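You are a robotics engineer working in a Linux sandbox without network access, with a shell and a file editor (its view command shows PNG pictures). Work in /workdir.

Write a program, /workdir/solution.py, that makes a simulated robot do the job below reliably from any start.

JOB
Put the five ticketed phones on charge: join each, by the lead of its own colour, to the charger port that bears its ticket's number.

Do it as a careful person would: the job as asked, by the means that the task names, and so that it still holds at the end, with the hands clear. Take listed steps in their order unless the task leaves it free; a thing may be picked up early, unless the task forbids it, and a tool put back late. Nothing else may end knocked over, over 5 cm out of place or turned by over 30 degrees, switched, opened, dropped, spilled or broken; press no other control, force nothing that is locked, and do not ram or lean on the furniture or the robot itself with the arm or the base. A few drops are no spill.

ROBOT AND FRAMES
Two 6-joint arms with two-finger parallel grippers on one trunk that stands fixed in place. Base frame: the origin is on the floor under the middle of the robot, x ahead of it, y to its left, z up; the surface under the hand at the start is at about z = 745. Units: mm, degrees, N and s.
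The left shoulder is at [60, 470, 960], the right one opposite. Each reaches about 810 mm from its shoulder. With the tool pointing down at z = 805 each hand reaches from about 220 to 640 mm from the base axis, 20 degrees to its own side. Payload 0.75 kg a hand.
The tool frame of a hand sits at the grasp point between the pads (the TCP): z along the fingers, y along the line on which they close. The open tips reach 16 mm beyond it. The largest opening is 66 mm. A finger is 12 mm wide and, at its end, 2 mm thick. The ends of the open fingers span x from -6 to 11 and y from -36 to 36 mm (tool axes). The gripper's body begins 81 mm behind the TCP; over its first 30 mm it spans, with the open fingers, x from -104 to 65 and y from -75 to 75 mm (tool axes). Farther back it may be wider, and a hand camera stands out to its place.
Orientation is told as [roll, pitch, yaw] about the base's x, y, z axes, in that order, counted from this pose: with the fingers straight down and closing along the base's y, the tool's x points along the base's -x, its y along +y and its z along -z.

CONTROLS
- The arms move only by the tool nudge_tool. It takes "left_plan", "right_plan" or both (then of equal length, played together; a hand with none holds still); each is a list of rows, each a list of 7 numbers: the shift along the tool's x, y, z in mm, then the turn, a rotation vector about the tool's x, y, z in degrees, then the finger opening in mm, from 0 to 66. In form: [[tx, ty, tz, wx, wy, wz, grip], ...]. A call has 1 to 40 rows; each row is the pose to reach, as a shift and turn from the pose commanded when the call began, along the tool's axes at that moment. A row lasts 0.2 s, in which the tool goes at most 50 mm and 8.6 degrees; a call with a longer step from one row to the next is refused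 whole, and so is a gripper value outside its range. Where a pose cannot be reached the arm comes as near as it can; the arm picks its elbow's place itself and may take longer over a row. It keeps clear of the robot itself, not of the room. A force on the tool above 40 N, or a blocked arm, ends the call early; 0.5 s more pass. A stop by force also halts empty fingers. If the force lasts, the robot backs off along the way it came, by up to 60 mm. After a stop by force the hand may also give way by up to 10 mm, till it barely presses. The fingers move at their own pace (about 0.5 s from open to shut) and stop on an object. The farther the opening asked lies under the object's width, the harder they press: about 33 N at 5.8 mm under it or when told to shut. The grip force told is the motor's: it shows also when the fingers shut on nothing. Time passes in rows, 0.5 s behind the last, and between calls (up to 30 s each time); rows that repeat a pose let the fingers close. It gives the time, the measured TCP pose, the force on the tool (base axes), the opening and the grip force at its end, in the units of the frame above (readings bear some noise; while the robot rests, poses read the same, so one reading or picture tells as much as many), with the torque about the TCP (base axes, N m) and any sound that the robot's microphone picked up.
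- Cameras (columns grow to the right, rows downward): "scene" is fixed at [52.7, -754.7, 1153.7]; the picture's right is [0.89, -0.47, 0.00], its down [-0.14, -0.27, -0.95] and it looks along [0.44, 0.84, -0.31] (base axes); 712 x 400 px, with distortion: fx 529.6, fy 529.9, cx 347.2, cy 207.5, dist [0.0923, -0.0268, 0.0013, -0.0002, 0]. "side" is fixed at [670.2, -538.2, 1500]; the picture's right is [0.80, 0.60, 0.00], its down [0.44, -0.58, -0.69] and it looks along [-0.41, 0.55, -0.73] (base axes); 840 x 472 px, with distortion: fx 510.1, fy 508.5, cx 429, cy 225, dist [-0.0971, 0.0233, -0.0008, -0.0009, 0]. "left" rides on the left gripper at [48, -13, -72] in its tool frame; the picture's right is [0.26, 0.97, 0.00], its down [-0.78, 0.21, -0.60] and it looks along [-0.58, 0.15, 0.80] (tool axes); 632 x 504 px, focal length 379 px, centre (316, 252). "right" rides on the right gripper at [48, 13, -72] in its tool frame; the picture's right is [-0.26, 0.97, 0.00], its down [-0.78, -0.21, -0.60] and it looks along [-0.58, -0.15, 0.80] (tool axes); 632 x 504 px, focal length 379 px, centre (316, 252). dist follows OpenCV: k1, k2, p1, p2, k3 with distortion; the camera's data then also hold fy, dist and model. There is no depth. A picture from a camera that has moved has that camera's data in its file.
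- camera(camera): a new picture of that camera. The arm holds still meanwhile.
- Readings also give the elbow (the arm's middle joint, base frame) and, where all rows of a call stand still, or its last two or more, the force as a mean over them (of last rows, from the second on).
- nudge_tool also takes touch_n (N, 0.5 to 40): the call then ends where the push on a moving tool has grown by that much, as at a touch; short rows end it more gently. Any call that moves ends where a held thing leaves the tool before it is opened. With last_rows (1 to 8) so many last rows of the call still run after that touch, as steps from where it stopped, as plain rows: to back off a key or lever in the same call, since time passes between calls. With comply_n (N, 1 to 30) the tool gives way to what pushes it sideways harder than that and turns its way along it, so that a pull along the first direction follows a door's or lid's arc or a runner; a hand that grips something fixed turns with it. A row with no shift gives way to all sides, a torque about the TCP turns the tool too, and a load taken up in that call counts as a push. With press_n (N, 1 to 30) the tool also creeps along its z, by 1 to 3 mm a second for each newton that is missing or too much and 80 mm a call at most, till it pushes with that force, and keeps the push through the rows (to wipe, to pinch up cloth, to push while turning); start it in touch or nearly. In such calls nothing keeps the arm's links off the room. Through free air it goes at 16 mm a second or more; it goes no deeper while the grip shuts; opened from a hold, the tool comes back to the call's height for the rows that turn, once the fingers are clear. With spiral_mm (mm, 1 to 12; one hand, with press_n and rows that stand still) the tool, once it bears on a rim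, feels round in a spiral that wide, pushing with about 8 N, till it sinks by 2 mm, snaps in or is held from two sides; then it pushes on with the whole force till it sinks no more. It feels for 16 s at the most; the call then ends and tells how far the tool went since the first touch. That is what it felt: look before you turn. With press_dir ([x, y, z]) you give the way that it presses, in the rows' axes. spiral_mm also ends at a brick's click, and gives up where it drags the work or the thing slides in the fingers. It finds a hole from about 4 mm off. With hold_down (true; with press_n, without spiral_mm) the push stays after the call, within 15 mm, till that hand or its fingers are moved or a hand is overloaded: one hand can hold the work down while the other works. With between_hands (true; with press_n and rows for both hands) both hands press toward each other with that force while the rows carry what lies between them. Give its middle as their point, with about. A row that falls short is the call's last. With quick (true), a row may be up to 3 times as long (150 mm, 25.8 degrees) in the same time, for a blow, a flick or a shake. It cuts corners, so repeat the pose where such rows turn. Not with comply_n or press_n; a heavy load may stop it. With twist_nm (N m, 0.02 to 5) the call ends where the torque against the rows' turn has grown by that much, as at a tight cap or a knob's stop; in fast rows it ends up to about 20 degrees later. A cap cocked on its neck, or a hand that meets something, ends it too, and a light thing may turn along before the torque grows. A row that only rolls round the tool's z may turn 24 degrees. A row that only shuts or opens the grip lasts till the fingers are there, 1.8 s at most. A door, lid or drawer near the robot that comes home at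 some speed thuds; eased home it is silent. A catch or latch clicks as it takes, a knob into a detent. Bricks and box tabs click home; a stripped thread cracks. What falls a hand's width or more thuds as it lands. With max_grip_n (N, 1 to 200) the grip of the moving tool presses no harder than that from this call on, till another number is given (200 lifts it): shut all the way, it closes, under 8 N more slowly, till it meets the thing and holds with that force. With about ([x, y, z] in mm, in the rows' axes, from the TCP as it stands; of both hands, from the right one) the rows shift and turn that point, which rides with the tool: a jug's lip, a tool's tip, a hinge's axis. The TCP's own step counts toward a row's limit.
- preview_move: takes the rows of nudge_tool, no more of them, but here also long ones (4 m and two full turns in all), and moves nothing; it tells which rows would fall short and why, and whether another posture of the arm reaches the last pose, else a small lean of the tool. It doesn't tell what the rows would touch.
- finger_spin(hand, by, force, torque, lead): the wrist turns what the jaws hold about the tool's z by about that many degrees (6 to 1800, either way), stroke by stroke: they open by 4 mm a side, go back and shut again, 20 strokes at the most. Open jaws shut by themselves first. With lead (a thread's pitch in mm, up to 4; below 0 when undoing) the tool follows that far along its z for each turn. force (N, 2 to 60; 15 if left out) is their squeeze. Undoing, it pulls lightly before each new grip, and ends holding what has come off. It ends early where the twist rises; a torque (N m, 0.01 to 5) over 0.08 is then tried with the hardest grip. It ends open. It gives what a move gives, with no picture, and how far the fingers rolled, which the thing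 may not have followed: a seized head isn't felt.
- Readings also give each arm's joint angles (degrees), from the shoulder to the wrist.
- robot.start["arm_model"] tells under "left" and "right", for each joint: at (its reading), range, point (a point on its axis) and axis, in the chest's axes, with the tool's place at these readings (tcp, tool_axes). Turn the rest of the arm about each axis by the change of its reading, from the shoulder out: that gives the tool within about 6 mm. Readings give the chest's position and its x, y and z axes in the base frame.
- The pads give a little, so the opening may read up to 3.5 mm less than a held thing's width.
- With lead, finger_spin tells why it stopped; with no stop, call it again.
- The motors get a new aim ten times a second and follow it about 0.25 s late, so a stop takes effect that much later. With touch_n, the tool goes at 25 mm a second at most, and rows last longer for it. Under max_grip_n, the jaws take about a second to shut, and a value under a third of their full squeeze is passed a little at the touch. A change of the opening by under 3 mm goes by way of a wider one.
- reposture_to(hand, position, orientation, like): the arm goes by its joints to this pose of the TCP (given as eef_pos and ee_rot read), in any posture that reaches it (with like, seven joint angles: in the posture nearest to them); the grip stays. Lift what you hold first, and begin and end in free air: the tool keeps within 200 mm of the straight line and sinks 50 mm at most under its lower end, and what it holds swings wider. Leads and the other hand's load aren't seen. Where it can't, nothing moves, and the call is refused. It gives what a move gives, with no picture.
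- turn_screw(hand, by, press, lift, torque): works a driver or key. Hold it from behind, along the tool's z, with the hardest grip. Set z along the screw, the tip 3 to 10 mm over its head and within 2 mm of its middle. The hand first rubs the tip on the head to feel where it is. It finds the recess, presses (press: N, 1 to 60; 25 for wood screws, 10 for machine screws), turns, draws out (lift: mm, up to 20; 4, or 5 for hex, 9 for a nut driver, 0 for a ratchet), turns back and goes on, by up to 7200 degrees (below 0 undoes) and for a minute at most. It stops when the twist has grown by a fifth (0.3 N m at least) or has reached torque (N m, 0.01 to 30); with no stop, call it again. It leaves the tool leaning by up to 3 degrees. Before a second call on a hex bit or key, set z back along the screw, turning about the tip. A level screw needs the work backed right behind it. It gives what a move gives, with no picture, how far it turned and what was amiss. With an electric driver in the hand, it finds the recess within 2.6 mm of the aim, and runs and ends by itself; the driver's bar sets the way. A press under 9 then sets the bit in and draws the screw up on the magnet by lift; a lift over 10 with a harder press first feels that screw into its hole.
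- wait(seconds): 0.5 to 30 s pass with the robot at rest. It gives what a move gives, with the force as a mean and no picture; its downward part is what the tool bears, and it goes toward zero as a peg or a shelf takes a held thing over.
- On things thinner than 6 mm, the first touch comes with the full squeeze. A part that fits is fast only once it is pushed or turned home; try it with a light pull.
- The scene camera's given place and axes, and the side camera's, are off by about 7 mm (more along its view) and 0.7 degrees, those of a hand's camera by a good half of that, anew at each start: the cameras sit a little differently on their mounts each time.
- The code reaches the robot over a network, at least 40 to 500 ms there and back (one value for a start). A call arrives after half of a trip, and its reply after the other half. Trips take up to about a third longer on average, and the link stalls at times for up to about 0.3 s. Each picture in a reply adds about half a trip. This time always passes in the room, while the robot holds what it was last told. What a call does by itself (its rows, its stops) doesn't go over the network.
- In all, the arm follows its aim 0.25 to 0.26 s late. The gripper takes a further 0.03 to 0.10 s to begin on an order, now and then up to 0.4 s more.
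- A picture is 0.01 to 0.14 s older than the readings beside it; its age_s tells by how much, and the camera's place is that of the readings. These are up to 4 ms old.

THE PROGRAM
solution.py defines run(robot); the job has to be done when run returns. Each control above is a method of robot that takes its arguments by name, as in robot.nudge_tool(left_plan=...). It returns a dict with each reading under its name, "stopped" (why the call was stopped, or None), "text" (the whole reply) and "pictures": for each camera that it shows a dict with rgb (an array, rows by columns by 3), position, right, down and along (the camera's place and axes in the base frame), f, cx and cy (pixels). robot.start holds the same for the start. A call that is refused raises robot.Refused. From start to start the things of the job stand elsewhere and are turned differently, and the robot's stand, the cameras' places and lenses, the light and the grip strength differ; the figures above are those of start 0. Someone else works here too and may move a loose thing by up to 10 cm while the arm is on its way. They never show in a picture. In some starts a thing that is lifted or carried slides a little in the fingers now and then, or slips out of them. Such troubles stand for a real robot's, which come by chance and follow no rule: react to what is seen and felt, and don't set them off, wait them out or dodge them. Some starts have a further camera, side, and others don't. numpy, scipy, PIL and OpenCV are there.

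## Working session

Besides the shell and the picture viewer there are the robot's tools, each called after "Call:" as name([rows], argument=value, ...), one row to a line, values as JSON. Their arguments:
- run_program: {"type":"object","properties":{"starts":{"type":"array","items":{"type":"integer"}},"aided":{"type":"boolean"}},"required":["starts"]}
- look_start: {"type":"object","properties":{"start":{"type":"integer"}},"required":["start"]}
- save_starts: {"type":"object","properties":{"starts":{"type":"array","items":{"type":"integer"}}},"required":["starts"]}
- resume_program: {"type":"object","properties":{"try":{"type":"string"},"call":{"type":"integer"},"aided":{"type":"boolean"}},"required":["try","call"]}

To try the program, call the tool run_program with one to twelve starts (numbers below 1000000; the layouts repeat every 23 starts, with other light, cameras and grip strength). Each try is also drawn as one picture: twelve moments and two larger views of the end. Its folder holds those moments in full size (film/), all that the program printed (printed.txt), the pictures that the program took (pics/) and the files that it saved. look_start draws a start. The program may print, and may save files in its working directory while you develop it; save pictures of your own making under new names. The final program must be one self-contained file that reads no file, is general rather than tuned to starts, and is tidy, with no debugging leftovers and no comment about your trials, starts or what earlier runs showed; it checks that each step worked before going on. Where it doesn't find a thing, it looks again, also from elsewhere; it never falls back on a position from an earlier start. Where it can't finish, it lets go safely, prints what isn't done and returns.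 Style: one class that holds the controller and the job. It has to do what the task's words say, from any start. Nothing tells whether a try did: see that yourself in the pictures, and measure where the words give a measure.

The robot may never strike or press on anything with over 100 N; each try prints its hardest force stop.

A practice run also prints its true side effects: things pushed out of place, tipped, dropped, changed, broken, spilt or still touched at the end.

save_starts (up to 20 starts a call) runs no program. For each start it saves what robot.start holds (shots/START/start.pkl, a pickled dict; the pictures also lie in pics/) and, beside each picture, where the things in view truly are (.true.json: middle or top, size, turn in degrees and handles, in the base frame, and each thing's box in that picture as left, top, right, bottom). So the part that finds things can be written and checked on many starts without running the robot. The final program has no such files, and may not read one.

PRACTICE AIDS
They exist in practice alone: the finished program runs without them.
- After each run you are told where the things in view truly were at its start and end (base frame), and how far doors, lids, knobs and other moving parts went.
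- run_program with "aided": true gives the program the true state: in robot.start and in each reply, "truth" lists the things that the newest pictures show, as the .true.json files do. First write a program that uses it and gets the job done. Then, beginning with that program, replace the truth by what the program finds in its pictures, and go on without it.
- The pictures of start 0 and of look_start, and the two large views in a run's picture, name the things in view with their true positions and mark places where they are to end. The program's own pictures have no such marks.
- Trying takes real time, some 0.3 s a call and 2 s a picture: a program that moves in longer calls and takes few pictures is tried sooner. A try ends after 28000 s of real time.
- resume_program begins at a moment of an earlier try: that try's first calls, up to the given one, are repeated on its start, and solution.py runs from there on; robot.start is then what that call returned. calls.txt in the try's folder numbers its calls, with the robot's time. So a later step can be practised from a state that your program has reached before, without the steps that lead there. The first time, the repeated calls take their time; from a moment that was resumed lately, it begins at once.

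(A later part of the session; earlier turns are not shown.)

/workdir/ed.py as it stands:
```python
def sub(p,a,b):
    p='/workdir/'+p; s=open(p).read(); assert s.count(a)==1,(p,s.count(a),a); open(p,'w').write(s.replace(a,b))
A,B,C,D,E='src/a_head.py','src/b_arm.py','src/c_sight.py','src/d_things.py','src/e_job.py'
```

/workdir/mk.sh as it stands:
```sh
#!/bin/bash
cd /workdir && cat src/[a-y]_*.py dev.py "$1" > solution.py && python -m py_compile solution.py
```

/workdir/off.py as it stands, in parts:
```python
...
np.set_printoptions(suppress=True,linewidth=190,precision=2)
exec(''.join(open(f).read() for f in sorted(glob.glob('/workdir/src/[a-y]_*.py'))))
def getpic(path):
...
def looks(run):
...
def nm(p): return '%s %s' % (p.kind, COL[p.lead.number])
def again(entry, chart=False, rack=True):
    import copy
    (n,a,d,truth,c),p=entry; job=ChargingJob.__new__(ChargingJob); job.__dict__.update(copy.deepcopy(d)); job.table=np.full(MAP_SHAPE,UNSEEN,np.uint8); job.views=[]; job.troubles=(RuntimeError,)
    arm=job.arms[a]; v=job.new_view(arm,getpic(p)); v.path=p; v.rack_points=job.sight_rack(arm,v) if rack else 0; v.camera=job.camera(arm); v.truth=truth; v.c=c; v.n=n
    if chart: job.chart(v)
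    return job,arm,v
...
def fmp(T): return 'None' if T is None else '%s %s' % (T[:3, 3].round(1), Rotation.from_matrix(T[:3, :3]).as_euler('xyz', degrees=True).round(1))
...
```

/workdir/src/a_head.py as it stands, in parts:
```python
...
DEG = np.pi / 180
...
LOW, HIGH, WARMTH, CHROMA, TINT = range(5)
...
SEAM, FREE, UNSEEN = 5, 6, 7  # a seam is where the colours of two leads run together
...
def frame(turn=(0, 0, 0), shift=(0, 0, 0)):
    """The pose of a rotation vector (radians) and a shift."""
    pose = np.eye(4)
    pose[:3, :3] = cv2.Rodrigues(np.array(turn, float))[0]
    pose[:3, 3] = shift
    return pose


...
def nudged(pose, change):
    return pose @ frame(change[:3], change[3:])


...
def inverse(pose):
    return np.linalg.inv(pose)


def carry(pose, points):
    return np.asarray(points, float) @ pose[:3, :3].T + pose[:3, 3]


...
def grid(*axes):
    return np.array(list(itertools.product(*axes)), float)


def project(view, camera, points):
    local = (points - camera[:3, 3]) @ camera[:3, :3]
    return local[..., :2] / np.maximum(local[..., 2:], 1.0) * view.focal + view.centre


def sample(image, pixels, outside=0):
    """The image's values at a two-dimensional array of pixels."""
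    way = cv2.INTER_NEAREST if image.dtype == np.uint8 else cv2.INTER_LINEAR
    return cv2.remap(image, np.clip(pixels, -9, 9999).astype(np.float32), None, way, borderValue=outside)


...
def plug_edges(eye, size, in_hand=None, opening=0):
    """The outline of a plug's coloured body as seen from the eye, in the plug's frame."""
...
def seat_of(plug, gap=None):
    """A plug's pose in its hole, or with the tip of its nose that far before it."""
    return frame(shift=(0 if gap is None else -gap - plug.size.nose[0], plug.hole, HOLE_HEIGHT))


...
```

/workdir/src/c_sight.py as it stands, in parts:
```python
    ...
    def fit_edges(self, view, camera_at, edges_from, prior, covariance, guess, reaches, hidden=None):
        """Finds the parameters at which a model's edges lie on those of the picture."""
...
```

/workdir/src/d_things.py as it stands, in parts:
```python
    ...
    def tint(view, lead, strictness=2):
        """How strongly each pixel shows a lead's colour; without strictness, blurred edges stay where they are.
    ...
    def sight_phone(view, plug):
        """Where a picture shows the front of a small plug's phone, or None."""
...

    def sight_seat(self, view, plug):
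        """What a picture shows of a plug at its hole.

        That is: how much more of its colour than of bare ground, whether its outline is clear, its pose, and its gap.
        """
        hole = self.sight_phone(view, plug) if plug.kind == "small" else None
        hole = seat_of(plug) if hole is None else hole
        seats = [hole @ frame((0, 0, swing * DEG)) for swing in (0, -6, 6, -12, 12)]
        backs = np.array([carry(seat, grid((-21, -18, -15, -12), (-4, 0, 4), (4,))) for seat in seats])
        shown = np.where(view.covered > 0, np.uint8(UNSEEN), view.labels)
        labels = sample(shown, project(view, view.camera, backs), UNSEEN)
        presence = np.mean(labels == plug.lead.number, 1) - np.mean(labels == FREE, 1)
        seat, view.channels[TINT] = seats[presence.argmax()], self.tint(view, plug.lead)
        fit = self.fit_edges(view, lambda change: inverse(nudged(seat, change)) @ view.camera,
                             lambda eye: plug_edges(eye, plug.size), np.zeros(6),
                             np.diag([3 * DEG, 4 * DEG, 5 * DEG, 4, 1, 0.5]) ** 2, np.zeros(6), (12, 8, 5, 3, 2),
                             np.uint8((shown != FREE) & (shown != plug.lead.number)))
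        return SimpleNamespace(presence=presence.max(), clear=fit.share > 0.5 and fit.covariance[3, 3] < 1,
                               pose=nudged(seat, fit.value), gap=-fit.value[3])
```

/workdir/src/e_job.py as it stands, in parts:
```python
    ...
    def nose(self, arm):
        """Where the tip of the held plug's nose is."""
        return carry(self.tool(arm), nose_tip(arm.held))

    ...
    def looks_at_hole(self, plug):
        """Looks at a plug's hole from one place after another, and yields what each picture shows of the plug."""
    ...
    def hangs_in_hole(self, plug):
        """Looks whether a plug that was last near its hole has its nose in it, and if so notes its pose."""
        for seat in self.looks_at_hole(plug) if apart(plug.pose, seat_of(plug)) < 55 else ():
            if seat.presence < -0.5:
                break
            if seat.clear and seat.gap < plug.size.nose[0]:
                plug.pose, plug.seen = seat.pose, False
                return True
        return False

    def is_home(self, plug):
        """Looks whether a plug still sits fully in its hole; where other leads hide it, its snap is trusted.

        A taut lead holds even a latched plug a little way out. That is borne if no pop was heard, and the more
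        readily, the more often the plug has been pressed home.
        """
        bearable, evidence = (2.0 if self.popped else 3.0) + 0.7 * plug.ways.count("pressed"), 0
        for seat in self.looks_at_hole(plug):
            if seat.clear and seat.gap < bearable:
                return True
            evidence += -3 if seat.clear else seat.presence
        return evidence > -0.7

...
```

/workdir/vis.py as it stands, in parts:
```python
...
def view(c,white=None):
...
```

```bash
cd /workdir && cat > tmp/edit26.py <<'EOF'
import sys; sys.path.insert(0,'/workdir')
from ed import *
s=open('/workdir/'+D).read(); i=s.index('    def sight_seat(')
s=s[:i]+'''    def sight_seat(self, view, plug):
        """What a picture shows of a plug at its hole, in which it may sit, stand out or droop.

        That is: how much more of its colour than of bare ground, whether its outline is clear, its pose, and its gap.
        """
        hole = self.sight_phone(view, plug) if plug.kind == "small" else None
        hole, view.channels[TINT] = seat_of(plug) if hole is None else hole, self.tint(view, plug.lead)
        shown, fits = np.where(view.covered > 0, np.uint8(UNSEEN), view.labels), []
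        hidden = np.uint8((shown != FREE) & (shown != plug.lead.number))

        def presence(pose):
            back = carry(pose, grid((-21, -18, -15, -12), (-4, 0, 4), (4,)))
            labels = sample(shown, project(view, view.camera, back[None]), UNSEEN)
            return np.mean(labels == plug.lead.number) - np.mean(labels == FREE)

        for gap, droop in ((0, 0), (4.5, 5), (5.5, 17)):
            guess = max((hole @ frame((0, -droop * DEG, swing * DEG)) @ frame(shift=(-gap, 0, 0))
                         for swing in (0, -6, 6, -12, 12, -18, 18)), key=presence)
            fit = self.fit_edges(view, lambda change: inverse(nudged(guess, change)) @ view.camera,
                                 lambda eye: plug_edges(eye, plug.size), np.zeros(6),
                                 np.diag([3 * DEG, 4 * DEG, 5 * DEG, 4, 1, 0.5]) ** 2, np.zeros(6), (12, 8, 5, 3, 2), hidden)
            pose = nudged(guess, fit.value)
            fits.append(SimpleNamespace(presence=presence(guess), clear=fit.share > 0.5 and fit.covariance[3, 3] < 1,
                                        pose=pose, gap=-(inverse(hole) @ pose)[0, 3], share=fit.share, agreeing=fit.agreeing, cov=fit.covariance[3,3]))
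        return fits
'''
open('/workdir/'+D,'w').write(s)
EOF
cp src/d_things.py tmp/d_025.py; python tmp/edit26.py; cat > s6.py <<'EOF'
from off import *
import re,sys
for run in sorted(glob.glob('runs/025_start*')):
    run=run[5:]; L=looks(run); notes=open(f'runs/{run}/notes.txt').read()
    H=[(int(m.group(1)),m.group(2),m.group(3),m.group(4)) for m in re.finditer(r'#(\d+) look .*\n(?:   phone.*\n)?   seat (\w+ \w+) \(\S+ (\S+)\).*TRUE(.*) z',notes)]
    for k,(n,name,g,tr) in enumerate(H):
        if g!='None' and k%8: continue
        j,a,v=again(L[n],True); p=[p for p in j.plugs if nm(p)==name][0]
        F=j.sight_seat(v,p)
        print(run[4:],n,name,g[:4],tr,' | '.join('p%.1f s%.2f a%d c%.1f g%.1f %s'%(f.presence,f.share,f.agreeing,f.cov,f.gap,'CLEAR' if f.clear else '') for f in F))
EOF
python s6.py
```

```text
start25 89 small green 2.60  [ -20.7 -218.8   40. ] yaw 179.0 tilt 88 p1.0 s0.78 a21 c0.3 g2.6 CLEAR | p1.0 s0.78 a21 c0.2 g2.3 CLEAR | p0.8 s0.86 a24 c0.2 g1.4 CLEAR
start25 238 large red 2.47  [ -2.6 -30.9  39. ] yaw 1.0 tilt 92 p1.0 s0.84 a37 c0.2 g2.5 CLEAR | p1.0 s0.84 a37 c0.2 g2.1 CLEAR | p1.0 s0.80 a35 c0.1 g1.1 CLEAR
start25 314 small red None  [-21.5 214.   38. ] yaw 193.0 tilt 96 p1.0 s0.47 a17 c0.9 g-0.0  | p1.0 s0.67 a24 c0.3 g5.6 CLEAR | p1.0 s0.68 a25 c0.2 g4.3 CLEAR
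start25 316 small red None  [-21.5 214.   38. ] yaw 193.0 tilt 96 p1.0 s0.53 a19 c4.2 g3.1  | p1.0 s0.69 a25 c0.2 g5.3 CLEAR | p1.0 s0.61 a22 c0.2 g3.9 CLEAR
start25 318 small red None  [-21.5 214.   38. ] yaw 193.0 tilt 96 p1.0 s0.56 a20 c2.4 g2.8  | p1.0 s0.72 a26 c0.5 g5.6 CLEAR | p1.0 s0.56 a20 c0.3 g3.7 CLEAR
start25 320 small red None  [-21.5 214.   38. ] yaw 193.0 tilt 96 p1.0 s0.64 a23 c3.4 g2.4  | p1.0 s0.64 a23 c0.2 g5.2 CLEAR | p1.0 s0.81 a30 c0.1 g4.0 CLEAR
start25 322 small red None  [-21.5 214.   38. ] yaw 193.0 tilt 96 p1.0 s0.58 a21 c3.2 g4.2  | p1.0 s0.67 a24 c0.2 g5.2 CLEAR | p1.0 s0.62 a23 c0.1 g4.0 CLEAR
start25 324 small red None  [-21.5 214.   38. ] yaw 193.0 tilt 96 p1.0 s0.64 a23 c2.2 g3.0  | p1.0 s0.81 a29 c0.5 g5.7 CLEAR | p1.0 s0.61 a22 c0.3 g3.7 CLEAR
start25 499 small yellow 4.21  [-21.7 128.7  40. ] yaw 182.0 tilt 90 p0.8 s0.62 a23 c0.6 g4.2 CLEAR | p1.0 s0.67 a24 c0.5 g3.8 CLEAR | p0.9 s0.41 a15 c0.3 g2.2 
start25 666 large purple 4.82  [-21.4  -0.1  40. ] yaw 181.0 tilt 91 p1.0 s0.89 a39 c0.5 g4.8 CLEAR | p1.0 s0.80 a35 c0.4 g4.3 CLEAR | p1.0 s0.57 a25 c0.2 g2.8 CLEAR
start28 79 large red 4.96  [ -4.6 -30.9  40. ] yaw 1.0 tilt 91 p1.0 s0.70 a31 c0.2 g5.0 CLEAR | p1.0 s0.77 a34 c0.2 g4.6 CLEAR | p1.0 s0.64 a28 c0.1 g3.1 CLEAR
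start28 225 small green None  [  -4.8 -217.    35. ] yaw -20.0 tilt 107 p1.0 s0.00 a0 c16.0 g-0.0  | p1.0 s0.44 a12 c0.3 g6.8  | p0.8 s0.96 a26 c0.1 g5.5 CLEAR
start28 227 small green None  [  -4.8 -217.    35. ] yaw -20.0 tilt 107 p1.0 s0.00 a0 c16.0 g-0.0  | p1.0 s0.60 a12 c0.3 g7.6 CLEAR | p0.8 s0.76 a16 c0.1 g5.8 CLEAR
start28 229 small green None  [  -4.8 -217.    35. ] yaw -20.0 tilt 107 p0.8 s0.00 a0 c16.0 g-0.0  | p1.0 s0.00 a0 c16.0 g4.3  | p1.0 s0.00 a0 c16.0 g5.0 
start28 231 small green None  [  -4.8 -217.    35. ] yaw -20.0 tilt 107 p1.0 s0.00 a0 c16.0 g-0.0  | p1.0 s0.46 a11 c0.2 g7.5  | p1.0 s0.76 a22 c0.2 g5.9 CLEAR
start28 233 small green None  [  -4.8 -217.    35. ] yaw -20.0 tilt 107 p1.0 s0.00 a0 c16.0 g-0.0  | p1.0 s0.33 a8 c0.6 g7.9  | p0.8 s0.72 a18 c0.1 g5.9 CLEAR
start28 235 small green None  [  -4.8 -217.    35. ] yaw -20.0 tilt 107 p0.8 s0.00 a0 c16.0 g-0.0  | p1.0 s0.00 a0 c16.0 g4.3  | p1.0 s0.00 a0 c16.0 g5.0 
start28 335 large green None  [-32.5  61.8   4. ] yaw 27.0 tilt 90 p-1.0 s0.00 a0 c16.0 g-0.0  | p-1.0 s0.00 a0 c16.0 g4.5  | p-1.0 s0.00 a0 c16.0 g5.3 
start28 383 large green 4.64  [-5.6 31.1 40. ] yaw 1.0 tilt 89 p1.0 s0.88 a38 c0.5 g4.6 CLEAR | p1.0 s0.88 a38 c0.4 g4.2 CLEAR | p1.0 s0.52 a23 c0.2 g2.4 CLEAR
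start28 549 small yellow 4.05  [-22.7 128.5  40. ] yaw 183.0 tilt 90 p1.0 s0.78 a28 c0.6 g4.1 CLEAR | p1.0 s0.72 a26 c0.4 g3.5 CLEAR | p1.0 s0.56 a20 c0.3 g2.0 CLEAR
start28 699 large purple 4.42  [-4.6  0.  39. ] yaw 0.0 tilt 92 p1.0 s0.84 a36 c0.5 g4.4 CLEAR | p1.0 s0.84 a36 c0.4 g4.0 CLEAR | p1.0 s0.59 a26 c0.2 g2.4 CLEAR
start31 75 small green 3.10  [  -3.3 -219.2   40. ] yaw -1.0 tilt 91 p1.0 s0.71 a12 c0.3 g3.1 CLEAR | p1.0 s0.94 a16 c0.2 g2.6 CLEAR | p0.8 s0.74 a14 c0.1 g1.7 CLEAR
start31 209 large red 3.93  [ -3.6 -31.9  39. ] yaw 1.0 tilt 92 p1.0 s0.86 a38 c0.2 g3.9 CLEAR | p1.0 s0.80 a35 c0.2 g3.5 CLEAR | p1.0 s0.61 a27 c0.1 g2.3 CLEAR
start31 389 large yellow 5.51  [-22.4  60.9  40. ] yaw 181.0 tilt 91 p1.0 s0.84 a37 c0.2 g5.5 CLEAR | p1.0 s0.80 a35 c0.2 g4.9 CLEAR | p1.0 s0.59 a26 c0.2 g3.7 CLEAR
start31 549 large purple 5.33  [-22.4   0.   39. ] yaw 180.0 tilt 92 p1.0 s0.80 a35 c0.2 g5.3 CLEAR | p1.0 s0.80 a35 c0.2 g4.8 CLEAR | p1.0 s0.64 a28 c0.1 g3.4 CLEAR
start31 637 small purple None  [ -22.5 -303.9   37. ] yaw 166.0 tilt 101 p1.0 s0.47 a17 c3.1 g-0.0  | p1.0 s0.83 a30 c0.2 g6.5 CLEAR | p1.0 s0.78 a29 c0.1 g5.0 CLEAR
start31 639 small purple None  [ -22.5 -303.9   37. ] yaw 166.0 tilt 101 p1.0 s0.56 a20 c3.1 g0.4  | p1.0 s0.83 a30 c0.2 g6.5 CLEAR | p1.0 s0.86 a31 c0.1 g5.1 CLEAR
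start31 641 small purple None  [ -22.5 -303.9   37. ] yaw 166.0 tilt 101 p1.0 s0.67 a24 c4.1 g1.6  | p1.0 s0.92 a33 c0.4 g6.8 CLEAR | p1.0 s0.92 a33 c0.2 g5.0 CLEAR
start32 78 large red 2.27  [ -2.6 -30.9  39. ] yaw 1.0 tilt 94 p1.0 s0.86 a38 c0.2 g2.3 CLEAR | p1.0 s0.86 a38 c0.2 g2.0 CLEAR | p1.0 s0.70 a31 c0.1 g0.9 CLEAR
start32 272 small purple 4.03  [  -3.5 -309.1   39. ] yaw -14.0 tilt 93 p1.0 s0.78 a28 c0.3 g3.9 CLEAR | p1.0 s0.72 a26 c0.3 g3.5 CLEAR | p1.0 s0.62 a23 c0.2 g2.6 CLEAR
start32 424 large green 5.59  [-5.6 31.  39. ] yaw 0.0 tilt 94 p1.0 s0.80 a35 c0.2 g5.6 CLEAR | p1.0 s0.84 a37 c0.2 g5.1 CLEAR | p1.0 s0.66 a29 c0.1 g3.8 CLEAR
start32 574 large blue 4.40  [ -4.6 -62.7  40. ] yaw 2.0 tilt 91 p1.0 s0.88 a38 c0.5 g4.4 CLEAR | p1.0 s0.91 a39 c0.4 g4.0 CLEAR | p1.0 s0.67 a29 c0.2 g2.5 CLEAR
start34 76 large red 2.82  [ -2.6 -31.   39. ] yaw 0.0 tilt 92 p1.0 s0.80 a35 c0.5 g2.8 CLEAR | p1.0 s0.86 a38 c0.4 g2.5 CLEAR | p1.0 s0.68 a30 c0.2 g1.3 CLEAR
start34 197 small purple 4.40  [  -4.3 -308.8   39. ] yaw 1.0 tilt 92 p1.0 s0.83 a30 c0.6 g4.4 CLEAR | p1.0 s0.89 a32 c0.4 g4.0 CLEAR | p1.0 s0.58 a21 c0.3 g2.6 CLEAR
start34 362 small blue 3.79  [  -4.3 -129.2   39. ] yaw -1.0 tilt 92 p1.0 s0.92 a33 c0.5 g3.8 CLEAR | p1.0 s0.86 a31 c0.4 g3.4 CLEAR | p1.0 s0.67 a24 c0.2 g2.1 CLEAR
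start34 607 large green 5.56  [-22.4  29.7  40. ] yaw 182.0 tilt 92 p1.0 s0.80 a35 c0.2 g5.6 CLEAR | p1.0 s0.86 a38 c0.2 g5.0 CLEAR | p1.0 s0.80 a35 c0.1 g3.8 CLEAR
start35 89 small green 2.69  [ -20.7 -218.8   41. ] yaw 179.0 tilt 86 p1.0 s0.77 a20 c0.3 g2.7 CLEAR | p1.0 s0.82 a23 c0.2 g2.4 CLEAR | p0.8 s0.64 a18 c0.1 g1.5 CLEAR
start35 231 large red 4.21  [ -3.6 -31.   39. ] yaw 0.0 tilt 94 p1.0 s0.77 a34 c0.2 g4.2 CLEAR | p1.0 s0.82 a36 c0.2 g3.8 CLEAR | p1.0 s0.61 a27 c0.1 g2.5 CLEAR
start35 315 small red None  [ -3.5 218.3  40. ] yaw 15.0 tilt 90 p1.0 s0.47 a17 c0.7 g4.0  | p1.0 s0.58 a21 c0.5 g3.4 CLEAR | p1.0 s0.50 a18 c0.3 g2.0 
start35 392 large yellow 4.77  [-21.4  60.9  40. ] yaw 181.0 tilt 91 p1.0 s0.86 a38 c0.2 g4.8 CLEAR | p1.0 s0.70 a31 c0.2 g4.3 CLEAR | p1.0 s0.73 a32 c0.1 g3.0 CLEAR
start35 560 small purple 4.17  [  -4.3 -310.2   39. ] yaw -1.0 tilt 92 p1.0 s0.78 a29 c0.3 g4.2 CLEAR | p1.0 s0.81 a30 c0.3 g3.7 CLEAR | p1.0 s0.81 a30 c0.1 g2.7 CLEAR
start37 88 small green 3.68  [ -20.8 -219.    40. ] yaw 180.0 tilt 91 p1.0 s0.91 a20 c0.3 g3.7 CLEAR | p1.0 s0.74 a17 c0.2 g3.2 CLEAR | p1.0 s0.71 a17 c0.2 g2.3 CLEAR
start37 212 large red None  [ -6.6 -31.4  35. ] yaw -3.0 tilt 107 p1.0 s0.52 a23 c3.8 g2.5  | p1.0 s0.70 a31 c0.2 g9.2 CLEAR | p1.0 s0.77 a34 c0.1 g7.6 CLEAR
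start37 214 large red None  [ -6.6 -31.4  35. ] yaw -3.0 tilt 107 p1.0 s0.36 a16 c4.2 g2.4  | p1.0 s0.70 a31 c0.2 g9.0 CLEAR | p1.0 s0.66 a29 c0.1 g7.3 CLEAR
start37 216 large red None  [ -6.6 -31.4  35. ] yaw -3.0 tilt 107 p1.0 s0.40 a17 c4.1 g-1.5  | p1.0 s0.75 a33 c0.4 g9.8 CLEAR | p1.0 s0.77 a34 c0.2 g7.5 CLEAR
start37 218 large red None  [ -6.6 -31.4  35. ] yaw -3.0 tilt 107 p1.0 s0.43 a19 c3.4 g2.2  | p1.0 s0.66 a29 c0.2 g9.2 CLEAR | p1.0 s0.80 a35 c0.1 g7.7 CLEAR
start37 220 large red None  [ -6.6 -31.4  35. ] yaw -3.0 tilt 107 p1.0 s0.30 a13 c15.9 g0.0  | p1.0 s0.79 a34 c0.2 g8.7 CLEAR | p1.0 s0.68 a30 c0.1 g7.3 CLEAR
start37 222 large red None  [ -6.6 -31.4  35. ] yaw -3.0 tilt 107 p1.0 s0.35 a15 c6.2 g-1.7  | p1.0 s0.75 a33 c0.4 g9.6 CLEAR | p1.0 s0.82 a36 c0.2 g7.4 CLEAR
start37 301 small red 4.62  [ -4.4 218.5  39. ] yaw 10.0 tilt 93 p1.0 s0.86 a31 c0.6 g4.5 CLEAR | p1.0 s0.75 a27 c0.5 g3.9 CLEAR | p1.0 s0.53 a19 c0.3 g2.4 CLEAR
start37 530 large yellow 5.22  [-22.4  60.7  40. ] yaw 182.0 tilt 91 p1.0 s0.77 a34 c0.3 g5.2 CLEAR | p1.0 s0.73 a32 c0.2 g4.7 CLEAR | p1.0 s0.73 a32 c0.1 g3.4 CLEAR
start37 666 small purple 3.58  [  -3.2 -310.    40. ] yaw 0.0 tilt 91 p1.0 s0.86 a31 c0.3 g3.6 CLEAR | p1.0 s0.92 a33 c0.2 g3.3 CLEAR | p1.0 s0.78 a28 c0.2 g2.2 CLEAR
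start40 39 large red None  [-43.7 -14.5   4. ] yaw -10.0 tilt 90 p-1.0 s0.00 a0 c16.0 g-0.0  | p-1.0 s0.00 a0 c16.0 g4.5  | p-1.0 s0.00 a0 c16.0 g5.3 
start40 196 small purple 3.66  [  -3.3 -310.2   39. ] yaw -1.0 tilt 92 p1.0 s0.72 a26 c0.3 g3.7 CLEAR | p1.0 s0.81 a29 c0.2 g3.3 CLEAR | p1.0 s0.78 a28 c0.1 g2.3 CLEAR
start40 363 small green 3.63  [  -3.3 -219.2   39. ] yaw -1.0 tilt 92 p1.0 s0.92 a12 c0.3 g3.6 CLEAR | p1.0 s0.93 a14 c0.2 g3.2 CLEAR | p1.0 s0.78 a14 c0.1 g2.1 CLEAR
start40 532 small blue 3.54  [  -3.3 -129.2   39. ] yaw -1.0 tilt 92 p1.0 s0.94 a34 c0.3 g3.5 CLEAR | p1.0 s0.89 a32 c0.2 g3.1 CLEAR | p1.0 s0.81 a29 c0.1 g2.2 CLEAR
start40 686 large yellow 5.45  [-22.4  60.9  40. ] yaw 181.0 tilt 91 p1.0 s0.84 a37 c0.2 g5.5 CLEAR | p1.0 s0.75 a33 c0.2 g4.9 CLEAR | p1.0 s0.66 a29 c0.1 g3.6 CLEAR
```

```bash
cd /workdir && cat > tmp/edit27.py <<'EOF'
import sys; sys.path.insert(0,'/workdir')
from ed import *
s=open('/workdir/'+D).read(); i=s.index('        for gap, droop in ((0, 0), (4.5, 5)')
s=s[:i]+'''        for gap, droop in ((0, 0), (4.5, 5), (5.5, 17)):
            guess = max((hole @ frame((0, -droop * DEG, swing * DEG)) @ frame(shift=(-gap, 0, 0))
                         for swing in (0, -6, 6, -12, 12, -18, 18)), key=presence)
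            fit = self.fit_edges(view, lambda change: inverse(nudged(guess, change)) @ view.camera,
                                 lambda eye: plug_edges(eye, plug.size), np.zeros(6), spread, np.zeros(6),
                                 (12, 8, 5, 3, 2), hidden)
            gap -= fit.value[3]
            clear = fit.share > 0.5 and fit.covariance[3, 3] < 1 and gap < plug.size.nose[0]
            seats.append(SimpleNamespace(presence=presence(guess), clear=clear, pose=nudged(guess, fit.value), gap=gap))
        return max(seats, key=lambda seat: seat.clear)
'''
open('/workdir/'+D,'w').write(s)
sub(D,'''        shown, fits = np.where(view.covered > 0, np.uint8(UNSEEN), view.labels), []
        hidden = np.uint8((shown != FREE) & (shown != plug.lead.number))
''','''        shown = np.where(view.covered > 0, np.uint8(UNSEEN), view.labels)
        hidden = np.uint8((shown != FREE) & (shown != plug.lead.number))
        spread, seats = np.diag([3 * DEG, 4 * DEG, 5 * DEG, 4, 1, 0.5]) ** 2, []
''')
sub(E,'''            if seat.clear and seat.gap < plug.size.nose[0]:
''','''            if seat.clear:
''')
sub(E,'''        bearable, evidence = (2.0 if self.popped else 3.0) + 0.7 * plug.ways.count("pressed"), 0
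        for seat in self.looks_at_hole(plug):
            if seat.clear and seat.gap < bearable:
                return True
            evidence += -3 if seat.clear else seat.presence
''','''        evidence = 0
        for seat in self.looks_at_hole(plug):
            if seat.clear:
                return seat.gap < (1.6 if self.popped else 2.4) + 1.2 * plug.ways.count("pressed")
            evidence += seat.presence
''')
EOF
python tmp/edit27.py; cat > s6.py <<'EOF'
from off import *
import re,sys
for run in sorted(glob.glob('runs/025_start*')):
    run=run[5:]; L=looks(run); notes=open(f'runs/{run}/notes.txt').read()
    H=[(int(m.group(1)),m.group(2),m.group(3),m.group(4)) for m in re.finditer(r'#(\d+) look .*\n(?:   phone.*\n)?   seat (\w+ \w+) \(\S+ (\S+)\).*TRUE(.*) z',notes)]
    for k,(n,name,g,tr) in enumerate(H):
        if g!='None' and k%20: continue
        j,a,v=again(L[n],True); p=[p for p in j.plugs if nm(p)==name][0]
        t=time.time(); f=j.sight_seat(v,p)
        print(run[4:],n,name,g[:4],tr,'p%.1f g%.1f %s'%(f.presence,f.gap,'CLEAR' if f.clear else ''),fmp(f.pose),'%.2f'%(time.time()-t))
EOF
python s6.py; ./mk.sh xh.py
```

```text
start25 89 small green 2.60  [ -20.7 -218.8   40. ] yaw 179.0 tilt 88 p1.0 g2.6 CLEAR [  -2.6 -219.3   39.9] [ 0.3 -0.7 -1.7] 0.04
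start25 314 small red None  [-21.5 214.   38. ] yaw 193.0 tilt 96 p1.0 g5.8 CLEAR [ -5.1 218.5  39.6] [-2.  -4.4 14.6] 0.04
start25 316 small red None  [-21.5 214.   38. ] yaw 193.0 tilt 96 p1.0 g5.5 CLEAR [ -5.3 218.6  39.6] [-2.3 -4.8 14.7] 0.04
start25 318 small red None  [-21.5 214.   38. ] yaw 193.0 tilt 96 p1.0 g5.8 CLEAR [ -5.6 218.5  39.6] [-2.4 -5.1 14.3] 0.04
start25 320 small red None  [-21.5 214.   38. ] yaw 193.0 tilt 96 p1.0 g5.4 CLEAR [ -5.2 218.5  39.6] [-1.8 -4.2 14.5] 0.04
start25 322 small red None  [-21.5 214.   38. ] yaw 193.0 tilt 96 p1.0 g5.5 CLEAR [ -5.2 218.4  39.6] [-2.3 -4.6 14.2] 0.04
start25 324 small red None  [-21.5 214.   38. ] yaw 193.0 tilt 96 p1.0 g5.9 CLEAR [ -5.7 218.5  39.6] [-2.3 -4.3 14.3] 0.04
start25 422 large yellow 4.06  [-20.4  61.9  40. ] yaw 181.0 tilt 91 p1.0 g4.1 CLEAR [-4.1 61.7 40. ] [-0.1 -0.   1.1] 0.02
start28 79 large red 4.96  [ -4.6 -30.9  40. ] yaw 1.0 tilt 91 p1.0 g5.0 CLEAR [ -5.  -30.9  40. ] [ 0.3 -0.1  1.2] 0.02
start28 225 small green None  [  -4.8 -217.    35. ] yaw -20.0 tilt 107 p0.8 g6.3 CLEAR [  -5.5 -217.5   38.2] [  4.1 -17.5 -24.1] 0.04
start28 227 small green None  [  -4.8 -217.    35. ] yaw -20.0 tilt 107 p1.0 g0.0  [   0. -220.   40.] [  0.   0. -18.] 0.04
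start28 229 small green None  [  -4.8 -217.    35. ] yaw -20.0 tilt 107 p0.8 g0.0  [   0. -220.   40.] [  0.   0. -18.] 0.04
start28 231 small green None  [  -4.8 -217.    35. ] yaw -20.0 tilt 107 p1.0 g0.0  [   0. -220.   40.] [  0.   0. -18.] 0.04
start28 233 small green None  [  -4.8 -217.    35. ] yaw -20.0 tilt 107 p1.0 g0.0  [   0. -220.   40.] [  0.   0. -18.] 0.04
start28 235 small green None  [  -4.8 -217.    35. ] yaw -20.0 tilt 107 p0.8 g0.0  [   0. -220.   40.] [  0.   0. -12.] 0.03
start28 335 large green None  [-32.5  61.8   4. ] yaw 27.0 tilt 90 p-1.0 g0.0  [ 0. 31. 40.] [0. 0. 0.] 0.01
start28 466 large yellow 4.91  [-21.4  62.   40. ] yaw 180.0 tilt 92 p1.0 g4.9 CLEAR [-4.9 61.8 40. ] [ 0.  -1.   0.6] 0.02
start31 75 small green 3.10  [  -3.3 -219.2   40. ] yaw -1.0 tilt 91 p1.0 g3.1 CLEAR [  -3.1 -219.7   39.9] [-0.  -0.1 -1.7] 0.04
start31 468 small yellow 3.24  [-20.7 129.8  39. ] yaw 181.0 tilt 92 p1.0 g3.2 CLEAR [ -3.2 129.6  40. ] [0.7 0.5 0.8] 0.04
start31 637 small purple None  [ -22.5 -303.9   37. ] yaw 166.0 tilt 101 p1.0 g5.5 CLEAR [  -5.  -308.2   38.4] [  2.2 -17.2 -14.9] 0.04
start31 639 small purple None  [ -22.5 -303.9   37. ] yaw 166.0 tilt 101 p1.0 g5.6 CLEAR [  -5.1 -308.1   38.3] [  1.6 -16.4 -14.5] 0.04
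start31 641 small purple None  [ -22.5 -303.9   37. ] yaw 166.0 tilt 101 p1.0 g5.5 CLEAR [  -5.  -308.1   38.4] [  1.8 -16.1 -14.5] 0.04
start32 78 large red 2.27  [ -2.6 -30.9  39. ] yaw 1.0 tilt 94 p1.0 g2.3 CLEAR [ -2.3 -30.9  40. ] [ 0.2 -1.3  0.9] 0.02
start32 507 small blue 3.39  [ -20.7 -128.7   39. ] yaw 178.0 tilt 92 p1.0 g3.4 CLEAR [  -3.4 -129.8   39.9] [ 0.7 -0.2 -1.9] 0.04
start34 76 large red 2.82  [ -2.6 -31.   39. ] yaw 0.0 tilt 92 p1.0 g2.8 CLEAR [ -2.8 -30.9  40. ] [-0.1 -1.9  0. ] 0.02
start34 514 small green 2.54  [ -20.8 -219.    41. ] yaw 180.0 tilt 86 p1.0 g2.5 CLEAR [  -3.  -219.7   39.9] [ 0.7 -0.6 -0.9] 0.04
start35 89 small green 2.69  [ -20.7 -218.8   41. ] yaw 179.0 tilt 86 p1.0 g2.7 CLEAR [  -2.7 -219.5   39.9] [ 0.3  1.3 -2.1] 0.04
start35 315 small red None  [ -3.5 218.3  40. ] yaw 15.0 tilt 90 p1.0 g3.6 CLEAR [ -2.9 218.6  39.7] [-0.7 -2.1 15.2] 0.04
start35 471 small yellow 4.45  [-21.7 128.4  40. ] yaw 184.0 tilt 91 p1.0 g4.5 CLEAR [ -4.5 129.7  40. ] [0.  0.3 4.3] 0.04
start37 88 small green 3.68  [ -20.8 -219.    40. ] yaw 180.0 tilt 91 p1.0 g3.7 CLEAR [  -3.7 -219.2   39.9] [ 0.1 -0.2 -0.9] 0.04
start37 212 large red None  [ -6.6 -31.4  35. ] yaw -3.0 tilt 107 p1.0 g7.9 CLEAR [ -7.6 -31.2  37.7] [  2.3 -16.3  -4.2] 0.02
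start37 214 large red None  [ -6.6 -31.4  35. ] yaw -3.0 tilt 107 p1.0 g7.6 CLEAR [ -7.3 -31.1  37.8] [  2.3 -16.1  -4.2] 0.02
start37 216 large red None  [ -6.6 -31.4  35. ] yaw -3.0 tilt 107 p1.0 g7.8 CLEAR [ -7.5 -31.   37.8] [  2.4 -14.5  -3.3] 0.02
start37 218 large red None  [ -6.6 -31.4  35. ] yaw -3.0 tilt 107 p1.0 g8.0 CLEAR [ -7.7 -31.   37.7] [  1.7 -15.6  -3.7] 0.02
start37 220 large red None  [ -6.6 -31.4  35. ] yaw -3.0 tilt 107 p1.0 g8.8 CLEAR [ -8.7 -31.3  39.1] [-0.1 -5.5 -2.5] 0.02
start37 222 large red None  [ -6.6 -31.4  35. ] yaw -3.0 tilt 107 p1.0 g7.7 CLEAR [ -7.4 -31.1  37.8] [  2.8 -15.1  -3.8] 0.02
start37 396 small blue 4.14  [ -21.7 -129.8   39. ] yaw 179.0 tilt 92 p1.0 g4.1 CLEAR [  -4.1 -129.6   39.9] [ 0.2 -0.1 -1.6] 0.05
start40 39 large red None  [-43.7 -14.5   4. ] yaw -10.0 tilt 90 p-1.0 g0.0  [  0. -31.  40.] [0. 0. 0.] 0.01
start40 431 large green 2.33  [-2.6 31.1 40. ] yaw 1.0 tilt 91 p1.0 g2.3 CLEAR [-2.3 31.1 39.9] [-0.2 -1.5  0.8] 0.02
```

```bash
cd /workdir && python - <<'EOF'
from ed import *
sub(D,"and gap < plug.size.nose[0]\n","and gap < plug.size.nose[0] + 0.7\n")
EOF
./mk.sh xh.py; awk 'length>120 {print FILENAME": "FNR}' src/*.py
```

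```text
(no output)
```

Call:
resume_program(try="024_start42", call=717, aided=true)

```text
start 42: the program ran to its end; ended at 2266 s after 719 calls; force stops 0; side effects: none; picture: runs/026_start42/film.png
truly, at the start (base frame, mm): red lead middle [332.0, 43.0, 749.0]; large red plug middle [459.0, 65.0, 749.0], turned -89.0 degrees; small red plug middle [458.0, 18.0, 749.0], turned -93.0 degrees; yellow lead middle [285.0, -248.0, 747.0]; large yellow plug middle [394.0, -179.0, 749.0], turned -69.0 degrees; small yellow plug middle [413.0, -227.0, 749.0], turned -69.0 degrees; blue lead middle [322.0, 264.0, 747.0]; large blue plug middle [426.0, 340.0, 749.0], turned -66.0 degrees; small blue plug middle [448.0, 293.0, 749.0], turned -66.0 degrees; green lead middle [337.0, 126.0, 748.0]; large green plug middle [445.0, 200.0, 749.0], turned -63.0 degrees; small green plug middle [463.0, 150.0, 749.0], turned -66.0 degrees; purple lead middle [318.0, -6.0, 748.0]; large purple plug middle [440.0, -39.0, 749.0], turned -117.0 degrees; small purple plug middle [420.0, -89.0, 749.0], turned -111.0 degrees; yellow phone middle [600.0, 185.0, 785.0], turned -90.0 degrees
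truly, at the end (base frame, mm): red lead middle [423.0, 78.0, 762.0]; large red plug middle [515.0, 22.0, 785.0], turned -83.0 degrees; small red plug middle [422.0, 256.0, 750.0], turned -178.0 degrees; yellow lead middle [426.0, 70.0, 770.0]; large yellow plug middle [391.0, -8.0, 756.0], turned -1.0 degrees; small yellow plug middle [516.0, 184.0, 785.0], turned -87.0 degrees; blue lead middle [361.0, -84.0, 757.0]; large blue plug middle [434.0, -14.0, 751.0], turned -75.0 degrees; small blue plug middle [515.0, -75.0, 784.0], turned -90.0 degrees; green lead middle [458.0, -21.0, 776.0]; large green plug middle [516.0, 85.0, 785.0], turned -87.0 degrees; small green plug middle [516.0, -164.0, 785.0], turned 87.0 degrees; purple lead middle [421.0, -93.0, 763.0]; large purple plug middle [515.0, 53.0, 785.0], turned 99.0 degrees; small purple plug middle [516.0, -254.0, 785.0], turned -92.0 degrees; stained battery middle [390.0, -480.0, 761.0], turned -90.0 degrees
Setback with the large plug for bay 3: the fingers did not close on it alone
Setback with the large plug for bay 4: something else came up with it
Setback with the large plug for bay 4: the fingers did not close on it alone
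```

```bash
cd /workdir; grep "seat \|PRESS\|FEED\|heard\|SETBACK\|TRIED\|^CK\|INSPECTED\|STOPPED\| found\| leg" runs/026_start42/notes.txt | cut -c1-190 | head -120
```

```text
CK 717 t1180 ADVANCE large red
   seat large red (-1.0, None) [  0. -31.  40.] [0. 0. 0.] TRUE [-58.6   9.9   4. ] yaw -1.0 tilt 90 z[0. 9.]
 found large red [-58.6  10.    4.7] [-0.   0.7 -1.3] TRUE [-58.6   9.9   4. ] yaw -1.0 tilt 90 z[0. 9.]
 leg left direct cost 0.7 grip 0.7 [-17.4   0.   16.4] [  0. -33.   0.] 24.700530633723673 behind 12.5 draw 25 body cpu 0.2
    heard 766 ['heard: snap']
 FEED left large red [0. 0.] from [-2.9 -0.2  2.4] to [7.4 0.5 0.6] SNAP True calls 22
CK 769 t1242 INSPECT
   seat small purple (-1.0, None) [   0. -310.   40.] [0. 0. 0.] TRUE [ -16.  -330.4    4. ] yaw -47.0 tilt 90 z[0. 8.]
   seat small purple (-1.0, None) [   0. -310.   40.] [0. 0. 0.] TRUE [ -16.  -330.4    4. ] yaw -47.0 tilt 90 z[0. 8.]
   seat small purple (-1.0, None) [   0. -310.   40.] [0. 0. 0.] TRUE [ -16.  -330.4    4. ] yaw -47.0 tilt 90 z[0. 8.]
   seat small green (-1.0, None) [  -0.5 -220.    40. ] [0. 0. 0.] TRUE [-61.7 100.8   4. ] yaw 33.0 tilt 90 z[0. 8.]
   seat small green (-1.0, None) [  -0.5 -220.    40. ] [0. 0. 0.] TRUE [-61.7 100.8   4. ] yaw 33.0 tilt 90 z[0. 8.]
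   seat small green (-1.0, None) [  -1. -220.   40.] [0. 0. 0.] TRUE [-61.7 100.8   4. ] yaw 33.0 tilt 90 z[0. 8.]
   seat small blue (-1.0, None) [   0. -130.   40.] [0. 0. 0.] TRUE [-93.8 -56.    6. ] yaw 20.0 tilt 83 z[-1. 13.]
   seat small blue (-1.0, None) [   0. -130.   40.] [0. 0. 0.] TRUE [-93.8 -56.    6. ] yaw 20.0 tilt 83 z[-1. 13.]
   seat small blue (-1.0, None) [   0. -130.   40.] [0. 0. 0.] TRUE [-93.8 -56.    6. ] yaw 20.0 tilt 83 z[-1. 13.]
   seat large blue (-1.0, None) [  0. -62.  40.] [0. 0. 0.] TRUE [-40.7 -52.5   6. ] yaw -10.0 tilt 79 z[-2. 14.]
   seat large red (1.0, 1.0916163298661599) [ -1.1 -30.8  39.9] [-0.6 -1.1  1.1] TRUE [ -1.6 -30.9  39. ] yaw 1.0 tilt 92 z[34. 45.]
   seat large purple (-1.0, None) [ 0.  0. 40.] [0. 0. 0.] TRUE [-74.2 -97.    4. ] yaw -36.0 tilt 90 z[0. 9.]
   seat large purple (-1.0, None) [ 0.  0. 40.] [0. 0. 0.] TRUE [-74.2 -97.    4. ] yaw -36.0 tilt 90 z[0. 9.]
   seat large purple (-1.0, None) [ 0.  0. 40.] [0. 0. 0.] TRUE [-74.2 -97.    4. ] yaw -36.0 tilt 90 z[0. 9.]
   seat large green (-1.0, None) [ 0. 31. 40.] [0. 0. 0.] TRUE [-72.5 148.8   4. ] yaw 27.0 tilt 90 z[0. 9.]
   seat large green (-1.0, None) [ 0. 31. 40.] [0. 0. 0.] TRUE [-72.5 148.8   4. ] yaw 27.0 tilt 90 z[0. 9.]
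   seat large green (-1.0, None) [ 0. 31. 40.] [0. 0. 0.] TRUE [-72.5 148.8   4. ] yaw 27.0 tilt 90 z[0. 9.]
   seat large yellow (1.0, 4.980832052024623) [-5.  61.7 39.9] [ 0.5 -0.1  2.1] TRUE [-21.4  60.7  39. ] yaw 182.0 tilt 94 z[33. 45.]
   seat small yellow (-1.0, None) [  0. 130.  40.] [0. 0. 0.] TRUE [-130.  -259.5    4. ] yaw -77.0 tilt 87 z[0. 9.]
   seat small yellow (-1.0, None) [  0. 130.  40.] [0. 0. 0.] TRUE [-130.  -259.5    4. ] yaw -77.0 tilt 87 z[0. 9.]
   seat small yellow (-0.8333333333333333, None) [  0. 130.  40.] [  0.   0. -12.] TRUE [-130.  -259.5    4. ] yaw -77.0 tilt 87 z[0. 9.]
   seat small red (-1.0, None) [  0. 220.  40.] [0. 0. 0.] TRUE [-69.3 -10.9   4. ] yaw 28.0 tilt 89 z[0. 8.]
   seat small red (-1.0, None) [  0. 220.  40.] [0. 0. 0.] TRUE [-69.3 -10.9   4. ] yaw 28.0 tilt 89 z[0. 8.]
   seat small red (-0.8333333333333333, None) [  0. 220.  40.] [  0.   0. -18.] TRUE [-69.3 -10.9   4. ] yaw 28.0 tilt 89 z[0. 8.]
INSPECTED ['large purple', 'small purple', 'large green', 'small green', 'large blue', 'small blue', 'large yellow', 'small yellow', 'small red']
TRIED large red True t1317
CK 829 t1317 ADVANCE small red
   seat small red (-1.0, None) [  0.5 220.   40. ] [0. 0. 0.] TRUE [-69.3 -10.9   4. ] yaw 28.0 tilt 89 z[0. 8.]
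 found small red [-68.9 -10.7   4.2] [-0.7  0.5 28. ] TRUE [-69.3 -10.9   4. ] yaw 28.0 tilt 89 z[0. 8.]
 leg left direct cost 8.2 grip 7.2 [-17.7   0.   16.9] [  0. -33.   0.] 20.26371244837302 behind 12.5 draw 10 body cpu 0.1
 leg left direct cost 11.3 grip 10.3 [-21.2   0.   16.9] [  0. -33.   0.] 26.26371244837302 behind 16 draw 20 body cpu 0.2
 leg left direct cost 2.4 grip 1.4 [-17.7   0.   16.9] [  0. -33.   0.] 20.26371244837302 behind 12.5 draw 18 body cpu 0.3
    heard 881 ['heard: snap']
 FEED left small red [0. 0.] from [-3.   0.4 -0.5] to [ 5.8 -0.4  0.5] SNAP True calls 16
TRIED small red True t1386
CK 884 t1386 ADVANCE large purple
   seat large purple (-1.0, None) [ 0.  0. 40.] [0. 0. 0.] TRUE [-79.2 -66.    4. ] yaw -71.0 tilt 90 z[0. 9.]
 found large purple [-78.9 -66.3   6.6] [  0.5  -2.6 -71.1] TRUE [-79.2 -66.    4. ] yaw -71.0 tilt 90 z[0. 9.]
 leg right passed cost 16.6 grip 15.1 [ 5.7  0.  13.7] [ 0. 12.  0.] 30.75128214373178 behind 1 draw 25 body cpu 0.2
 leg right passed cost 17.5 grip 16.0 [ 5.7  0.  13.7] [ 0. 12.  0.] 24.75128214373178 behind 1 draw 25 body cpu 0.2
 leg right passed cost 17.0 grip 15.5 [ 5.7  0.  13.7] [ 0. 12.  0.] 30.75128214373178 behind 1 draw 25 body cpu 0.3
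 leg right passed cost 17.0 grip 15.5 [ 5.7  0.  13.7] [ 0. 12.  0.] 30.75128214373178 behind 1 draw 25 body cpu 0.2
    heard 948 ['heard: snap']
 FEED left large purple [0. 0.] from [-1.6  0.6  0.1] to [ 8.2 -0.4  0.2] SNAP True calls 15
TRIED large purple True t1484
CK 951 t1484 ADVANCE small purple
   seat small purple (-1.0, None) [   0. -310.   40.] [0. 0. 0.] TRUE [ -82.4 -198.4    4. ] yaw -58.0 tilt 90 z[0. 8.]
 found small purple [ -82.2 -198.6    2.9] [  0.9  -1.3 -58.3] TRUE [ -82.4 -198.4    4. ] yaw -58.0 tilt 90 z[0. 8.]
 leg right direct cost 1.1 grip 0.1 [-17.7   0.   16.9] [  0. -33.   0.] 26.282378904343584 behind 12.5 draw 25 body cpu 0.2
    heard 995 ['heard: snap']
 FEED right small purple [0. 0.] from [-1.6 -0.5  0. ] to [6.4 0.6 1.7] SNAP True calls 13
TRIED small purple True t1548
CK 998 t1548 ADVANCE large green
   seat large green (-1.0, None) [ 0. 31. 40.] [0. 0. 0.] TRUE [-73.  148.7   4. ] yaw 34.0 tilt 90 z[0. 9.]
 found large green [-74.4 149.3   5.7] [ 0.2 -3.1 36.4] TRUE [-73.  148.7   4. ] yaw 34.0 tilt 90 z[0. 9.]
 leg left direct cost 1.1 grip 0.1 [-17.4   0.   16.4] [  0. -33.   0.] 30.717327592885262 behind 12.5 draw 25 body cpu 0.3
    heard 1041 ['heard: snap']
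 FEED left large green [0. 0.] from [-1.9 -0.5 -0.1] to [10.1 -0.   0.3] SNAP True calls 16
TRIED large green True t1608
CK 1044 t1608 ADVANCE small green
   seat small green (-1.0, None) [  -0.5 -220.    40. ] [0. 0. 0.] TRUE [-32.1  80.5   4. ] yaw 48.0 tilt 90 z[0. 8.]
 found small green [-32.4  79.9   4.6] [-0.6  3.  48.3] TRUE [-32.1  80.5   4. ] yaw 48.0 tilt 90 z[0. 8.]
 leg left passed cost 21.4 grip 18.9 [ 3.   5.  14.4] [-20.   0.   0.] 26.250569388380374 behind 1 draw 10 body cpu 0.1
 leg left passed cost 24.0 grip 21.5 [ 3.   5.  14.4] [-20.   0.   0.] 26.250569388380374 behind 1 draw 10 body cpu 0.1
 leg left passed cost 25.0 grip 22.5 [ 3.   5.  14.4] [-20.   0.   0.] 26.250569388380374 behind 1 draw 10 body cpu 0.2
 leg left passed cost 22.3 grip 19.8 [ 3.   5.  14.4] [-20.   0.   0.] 26.250569388380374 behind 1 draw 10 body cpu 0.1
    heard 1112 ['heard: snap']
 FEED right small green [0. 0.] from [-3.3 -0.2  0.3] to [6.9 0.5 0.9] SNAP True calls 16
TRIED small green True t1721
CK 1115 t1721 ADVANCE large blue
   seat large blue (-1.0, None) [  0. -62.  40.] [0. 0. 0.] TRUE [-52.9  29.9  11. ] yaw 44.0 tilt 56 z[-3. 24.]
 found large blue [-52.7  28.9   4.4] [-0.7 33.8 42.7] TRUE [-52.9  29.9  11. ] yaw 44.0 tilt 56 z[-3. 24.]
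 leg right laid down cost 14.1 grip 10.1 [-96.2  -0.4  10.2] [  0.  -25.  -15.9] 15 behind 90 draw 96 CABLE cpu 0.2
 leg right laid down cost 24.8 grip 20.8 [-115.8  -46.9    7.8] [ 0.   0.  54.1] 15 behind 130 draw 81 CABLE cpu 0.1
 leg right laid down cost 14.3 grip 10.3 [-97.3  12.9  10.2] [ -0.  -25.  -25.5] 15 behind 95 draw 99 CABLE cpu 0.3
SETBACK large blue RuntimeError('the fingers did not close on it alone')
CK 1145 t1781 PHONES
TRIED large blue False t1792
CK 1152 t1792 ADVANCE small blue
   seat small blue (-1.0, None) [   0. -130.   40.] [0. 0. 0.] TRUE [-41.8 -50.    4. ] yaw 35.0 tilt 90 z[0. 8.]
 found small blue [-42.1 -49.2   3.6] [ 0.1  0.6 35.6] TRUE [-41.8 -50.    4. ] yaw 35.0 tilt 90 z[0. 8.]
 leg right laid down cost 11.7 grip 7.7 [-37.8   0.   15.4] [ -0. -25.  -0.] 15 behind 35 draw 54 CABLE cpu 0.2
 leg right direct cost 5.7 grip 5.7 [-21.8   0.   16.9] [  0. -25.   0.] 26.210518002957404 behind 19 draw 53 body cpu 0.2
 leg right direct cost 8.3 grip 8.3 [-21.3   0.   17. ] [  0. -33.   0.] 26.210518002957404 behind 16 draw 50 body cpu 0.2
    heard 1198 ['heard: snap']
 FEED right small blue [0. 0.] from [-1.7  0.1  0. ] to [7.  0.7 0.1] SNAP True calls 16
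TRIED small blue True t1856
CK 1201 t1856 ADVANCE large yellow
   seat large yellow (-1.0, None) [ 0. 62. 40.] [0. 0. 0.] TRUE [-112.9   -2.6   14. ] yaw 61.0 tilt 59 z[-3. 30.]
 found large yellow [-124.4   -7.9   12.1] [ 93.4  28.3 163.3] TRUE [-112.9   -2.6   14. ] yaw 61.0 tilt 59 z[-3. 30.]
 leg right passed cost 24.5 grip 22.0 [ 3.   3.7 10.3] [-20.   0.   0.] 17.563165810948085 behind 1 draw 0 body cpu 0.2
 leg right passed cost 22.1 grip 19.6 [ 3.   3.7 10.3] [-20.   0.   0.] 23.563165810948085 behind 1 draw 0 body cpu 0.2
 leg right passed cost 22.6 grip 20.1 [ 3.   3.7 10.3] [-20.   0.   0.] 23.563165810948085 behind 1 draw 0 body cpu 0.2
 leg right passed cost 22.3 grip 19.8 [ 3.   3.7 10.3] [-20.   0.   0.] 23.563165810948085 behind 1 draw 0 body cpu 0.2
SETBACK large yellow RuntimeError('something else came up with it')
CK 1247 t1952 PHONES
TRIED large yellow False t1967
CK 1256 t1967 ADVANCE small yellow
   seat small yellow (-1.0, None) [  0. 130.  40.] [0. 0. 0.] TRUE [-129.  -186.8    4. ] yaw -63.0 tilt 90 z[0. 8.]
 found small yellow [-128.6 -186.8    2.4] [  1.3  -1.  -62.8] TRUE [-129.  -186.8    4. ] yaw -63.0 tilt 90 z[0. 8.]
 leg left direct cost 0.9 grip 0.9 [-17.7   0.   16.9] [  0. -33.   0.] 26.318044608532674 behind 12.5 draw 22 body cpu 0.4
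    heard 1314 ['heard: snap']
 FEED left small yellow [0. 0.] from [-1.3 -0.5 -0.2] to [ 5.4 -1.1  1.8] SNAP True calls 15
TRIED small yellow True t2073
CK 1317 t2073 ADVANCE large blue
 found large blue [-60.   44.    3.3] [-0.8 21.8 59.7] TRUE [-60.8  44.3   8. ] yaw 60.0 tilt 66 z[-3. 20.]
 leg left passed cost 22.1 grip 19.6 [ 3.   0.  14.1] [0. 0. 0.] 24.77732166114277 behind 1 draw 10 body cpu 0.1
 leg left passed cost 20.8 grip 18.3 [ 3.   0.  14.1] [0. 0. 0.] 24.77732166114277 behind 1 draw 10 body cpu 0.1
 leg right laid down cost 12.6 grip 8.6 [-96.9  10.9  13.6] [  0.  -25.  -28.6] 15 behind 95 draw 104 CABLE cpu 0.3
    heard 1336 ['heard: pop']
CK 1339 t2112 INSPECT
   seat small purple (1.0, 0.7856904101744172) [  -0.8 -309.5   39.9] [ 0.5  0.9 -2.4] TRUE [  -0.3 -309.3   40. ] yaw -2.0 tilt 91 z[35. 44.]
   seat small green (1.0, 0.36586628260619153) [  -0.8 -219.7   39.9] [-0.   1.5 -6.4] TRUE [ -17.7 -217.2   40. ] yaw 175.0 tilt 90 z[36. 44.]
```

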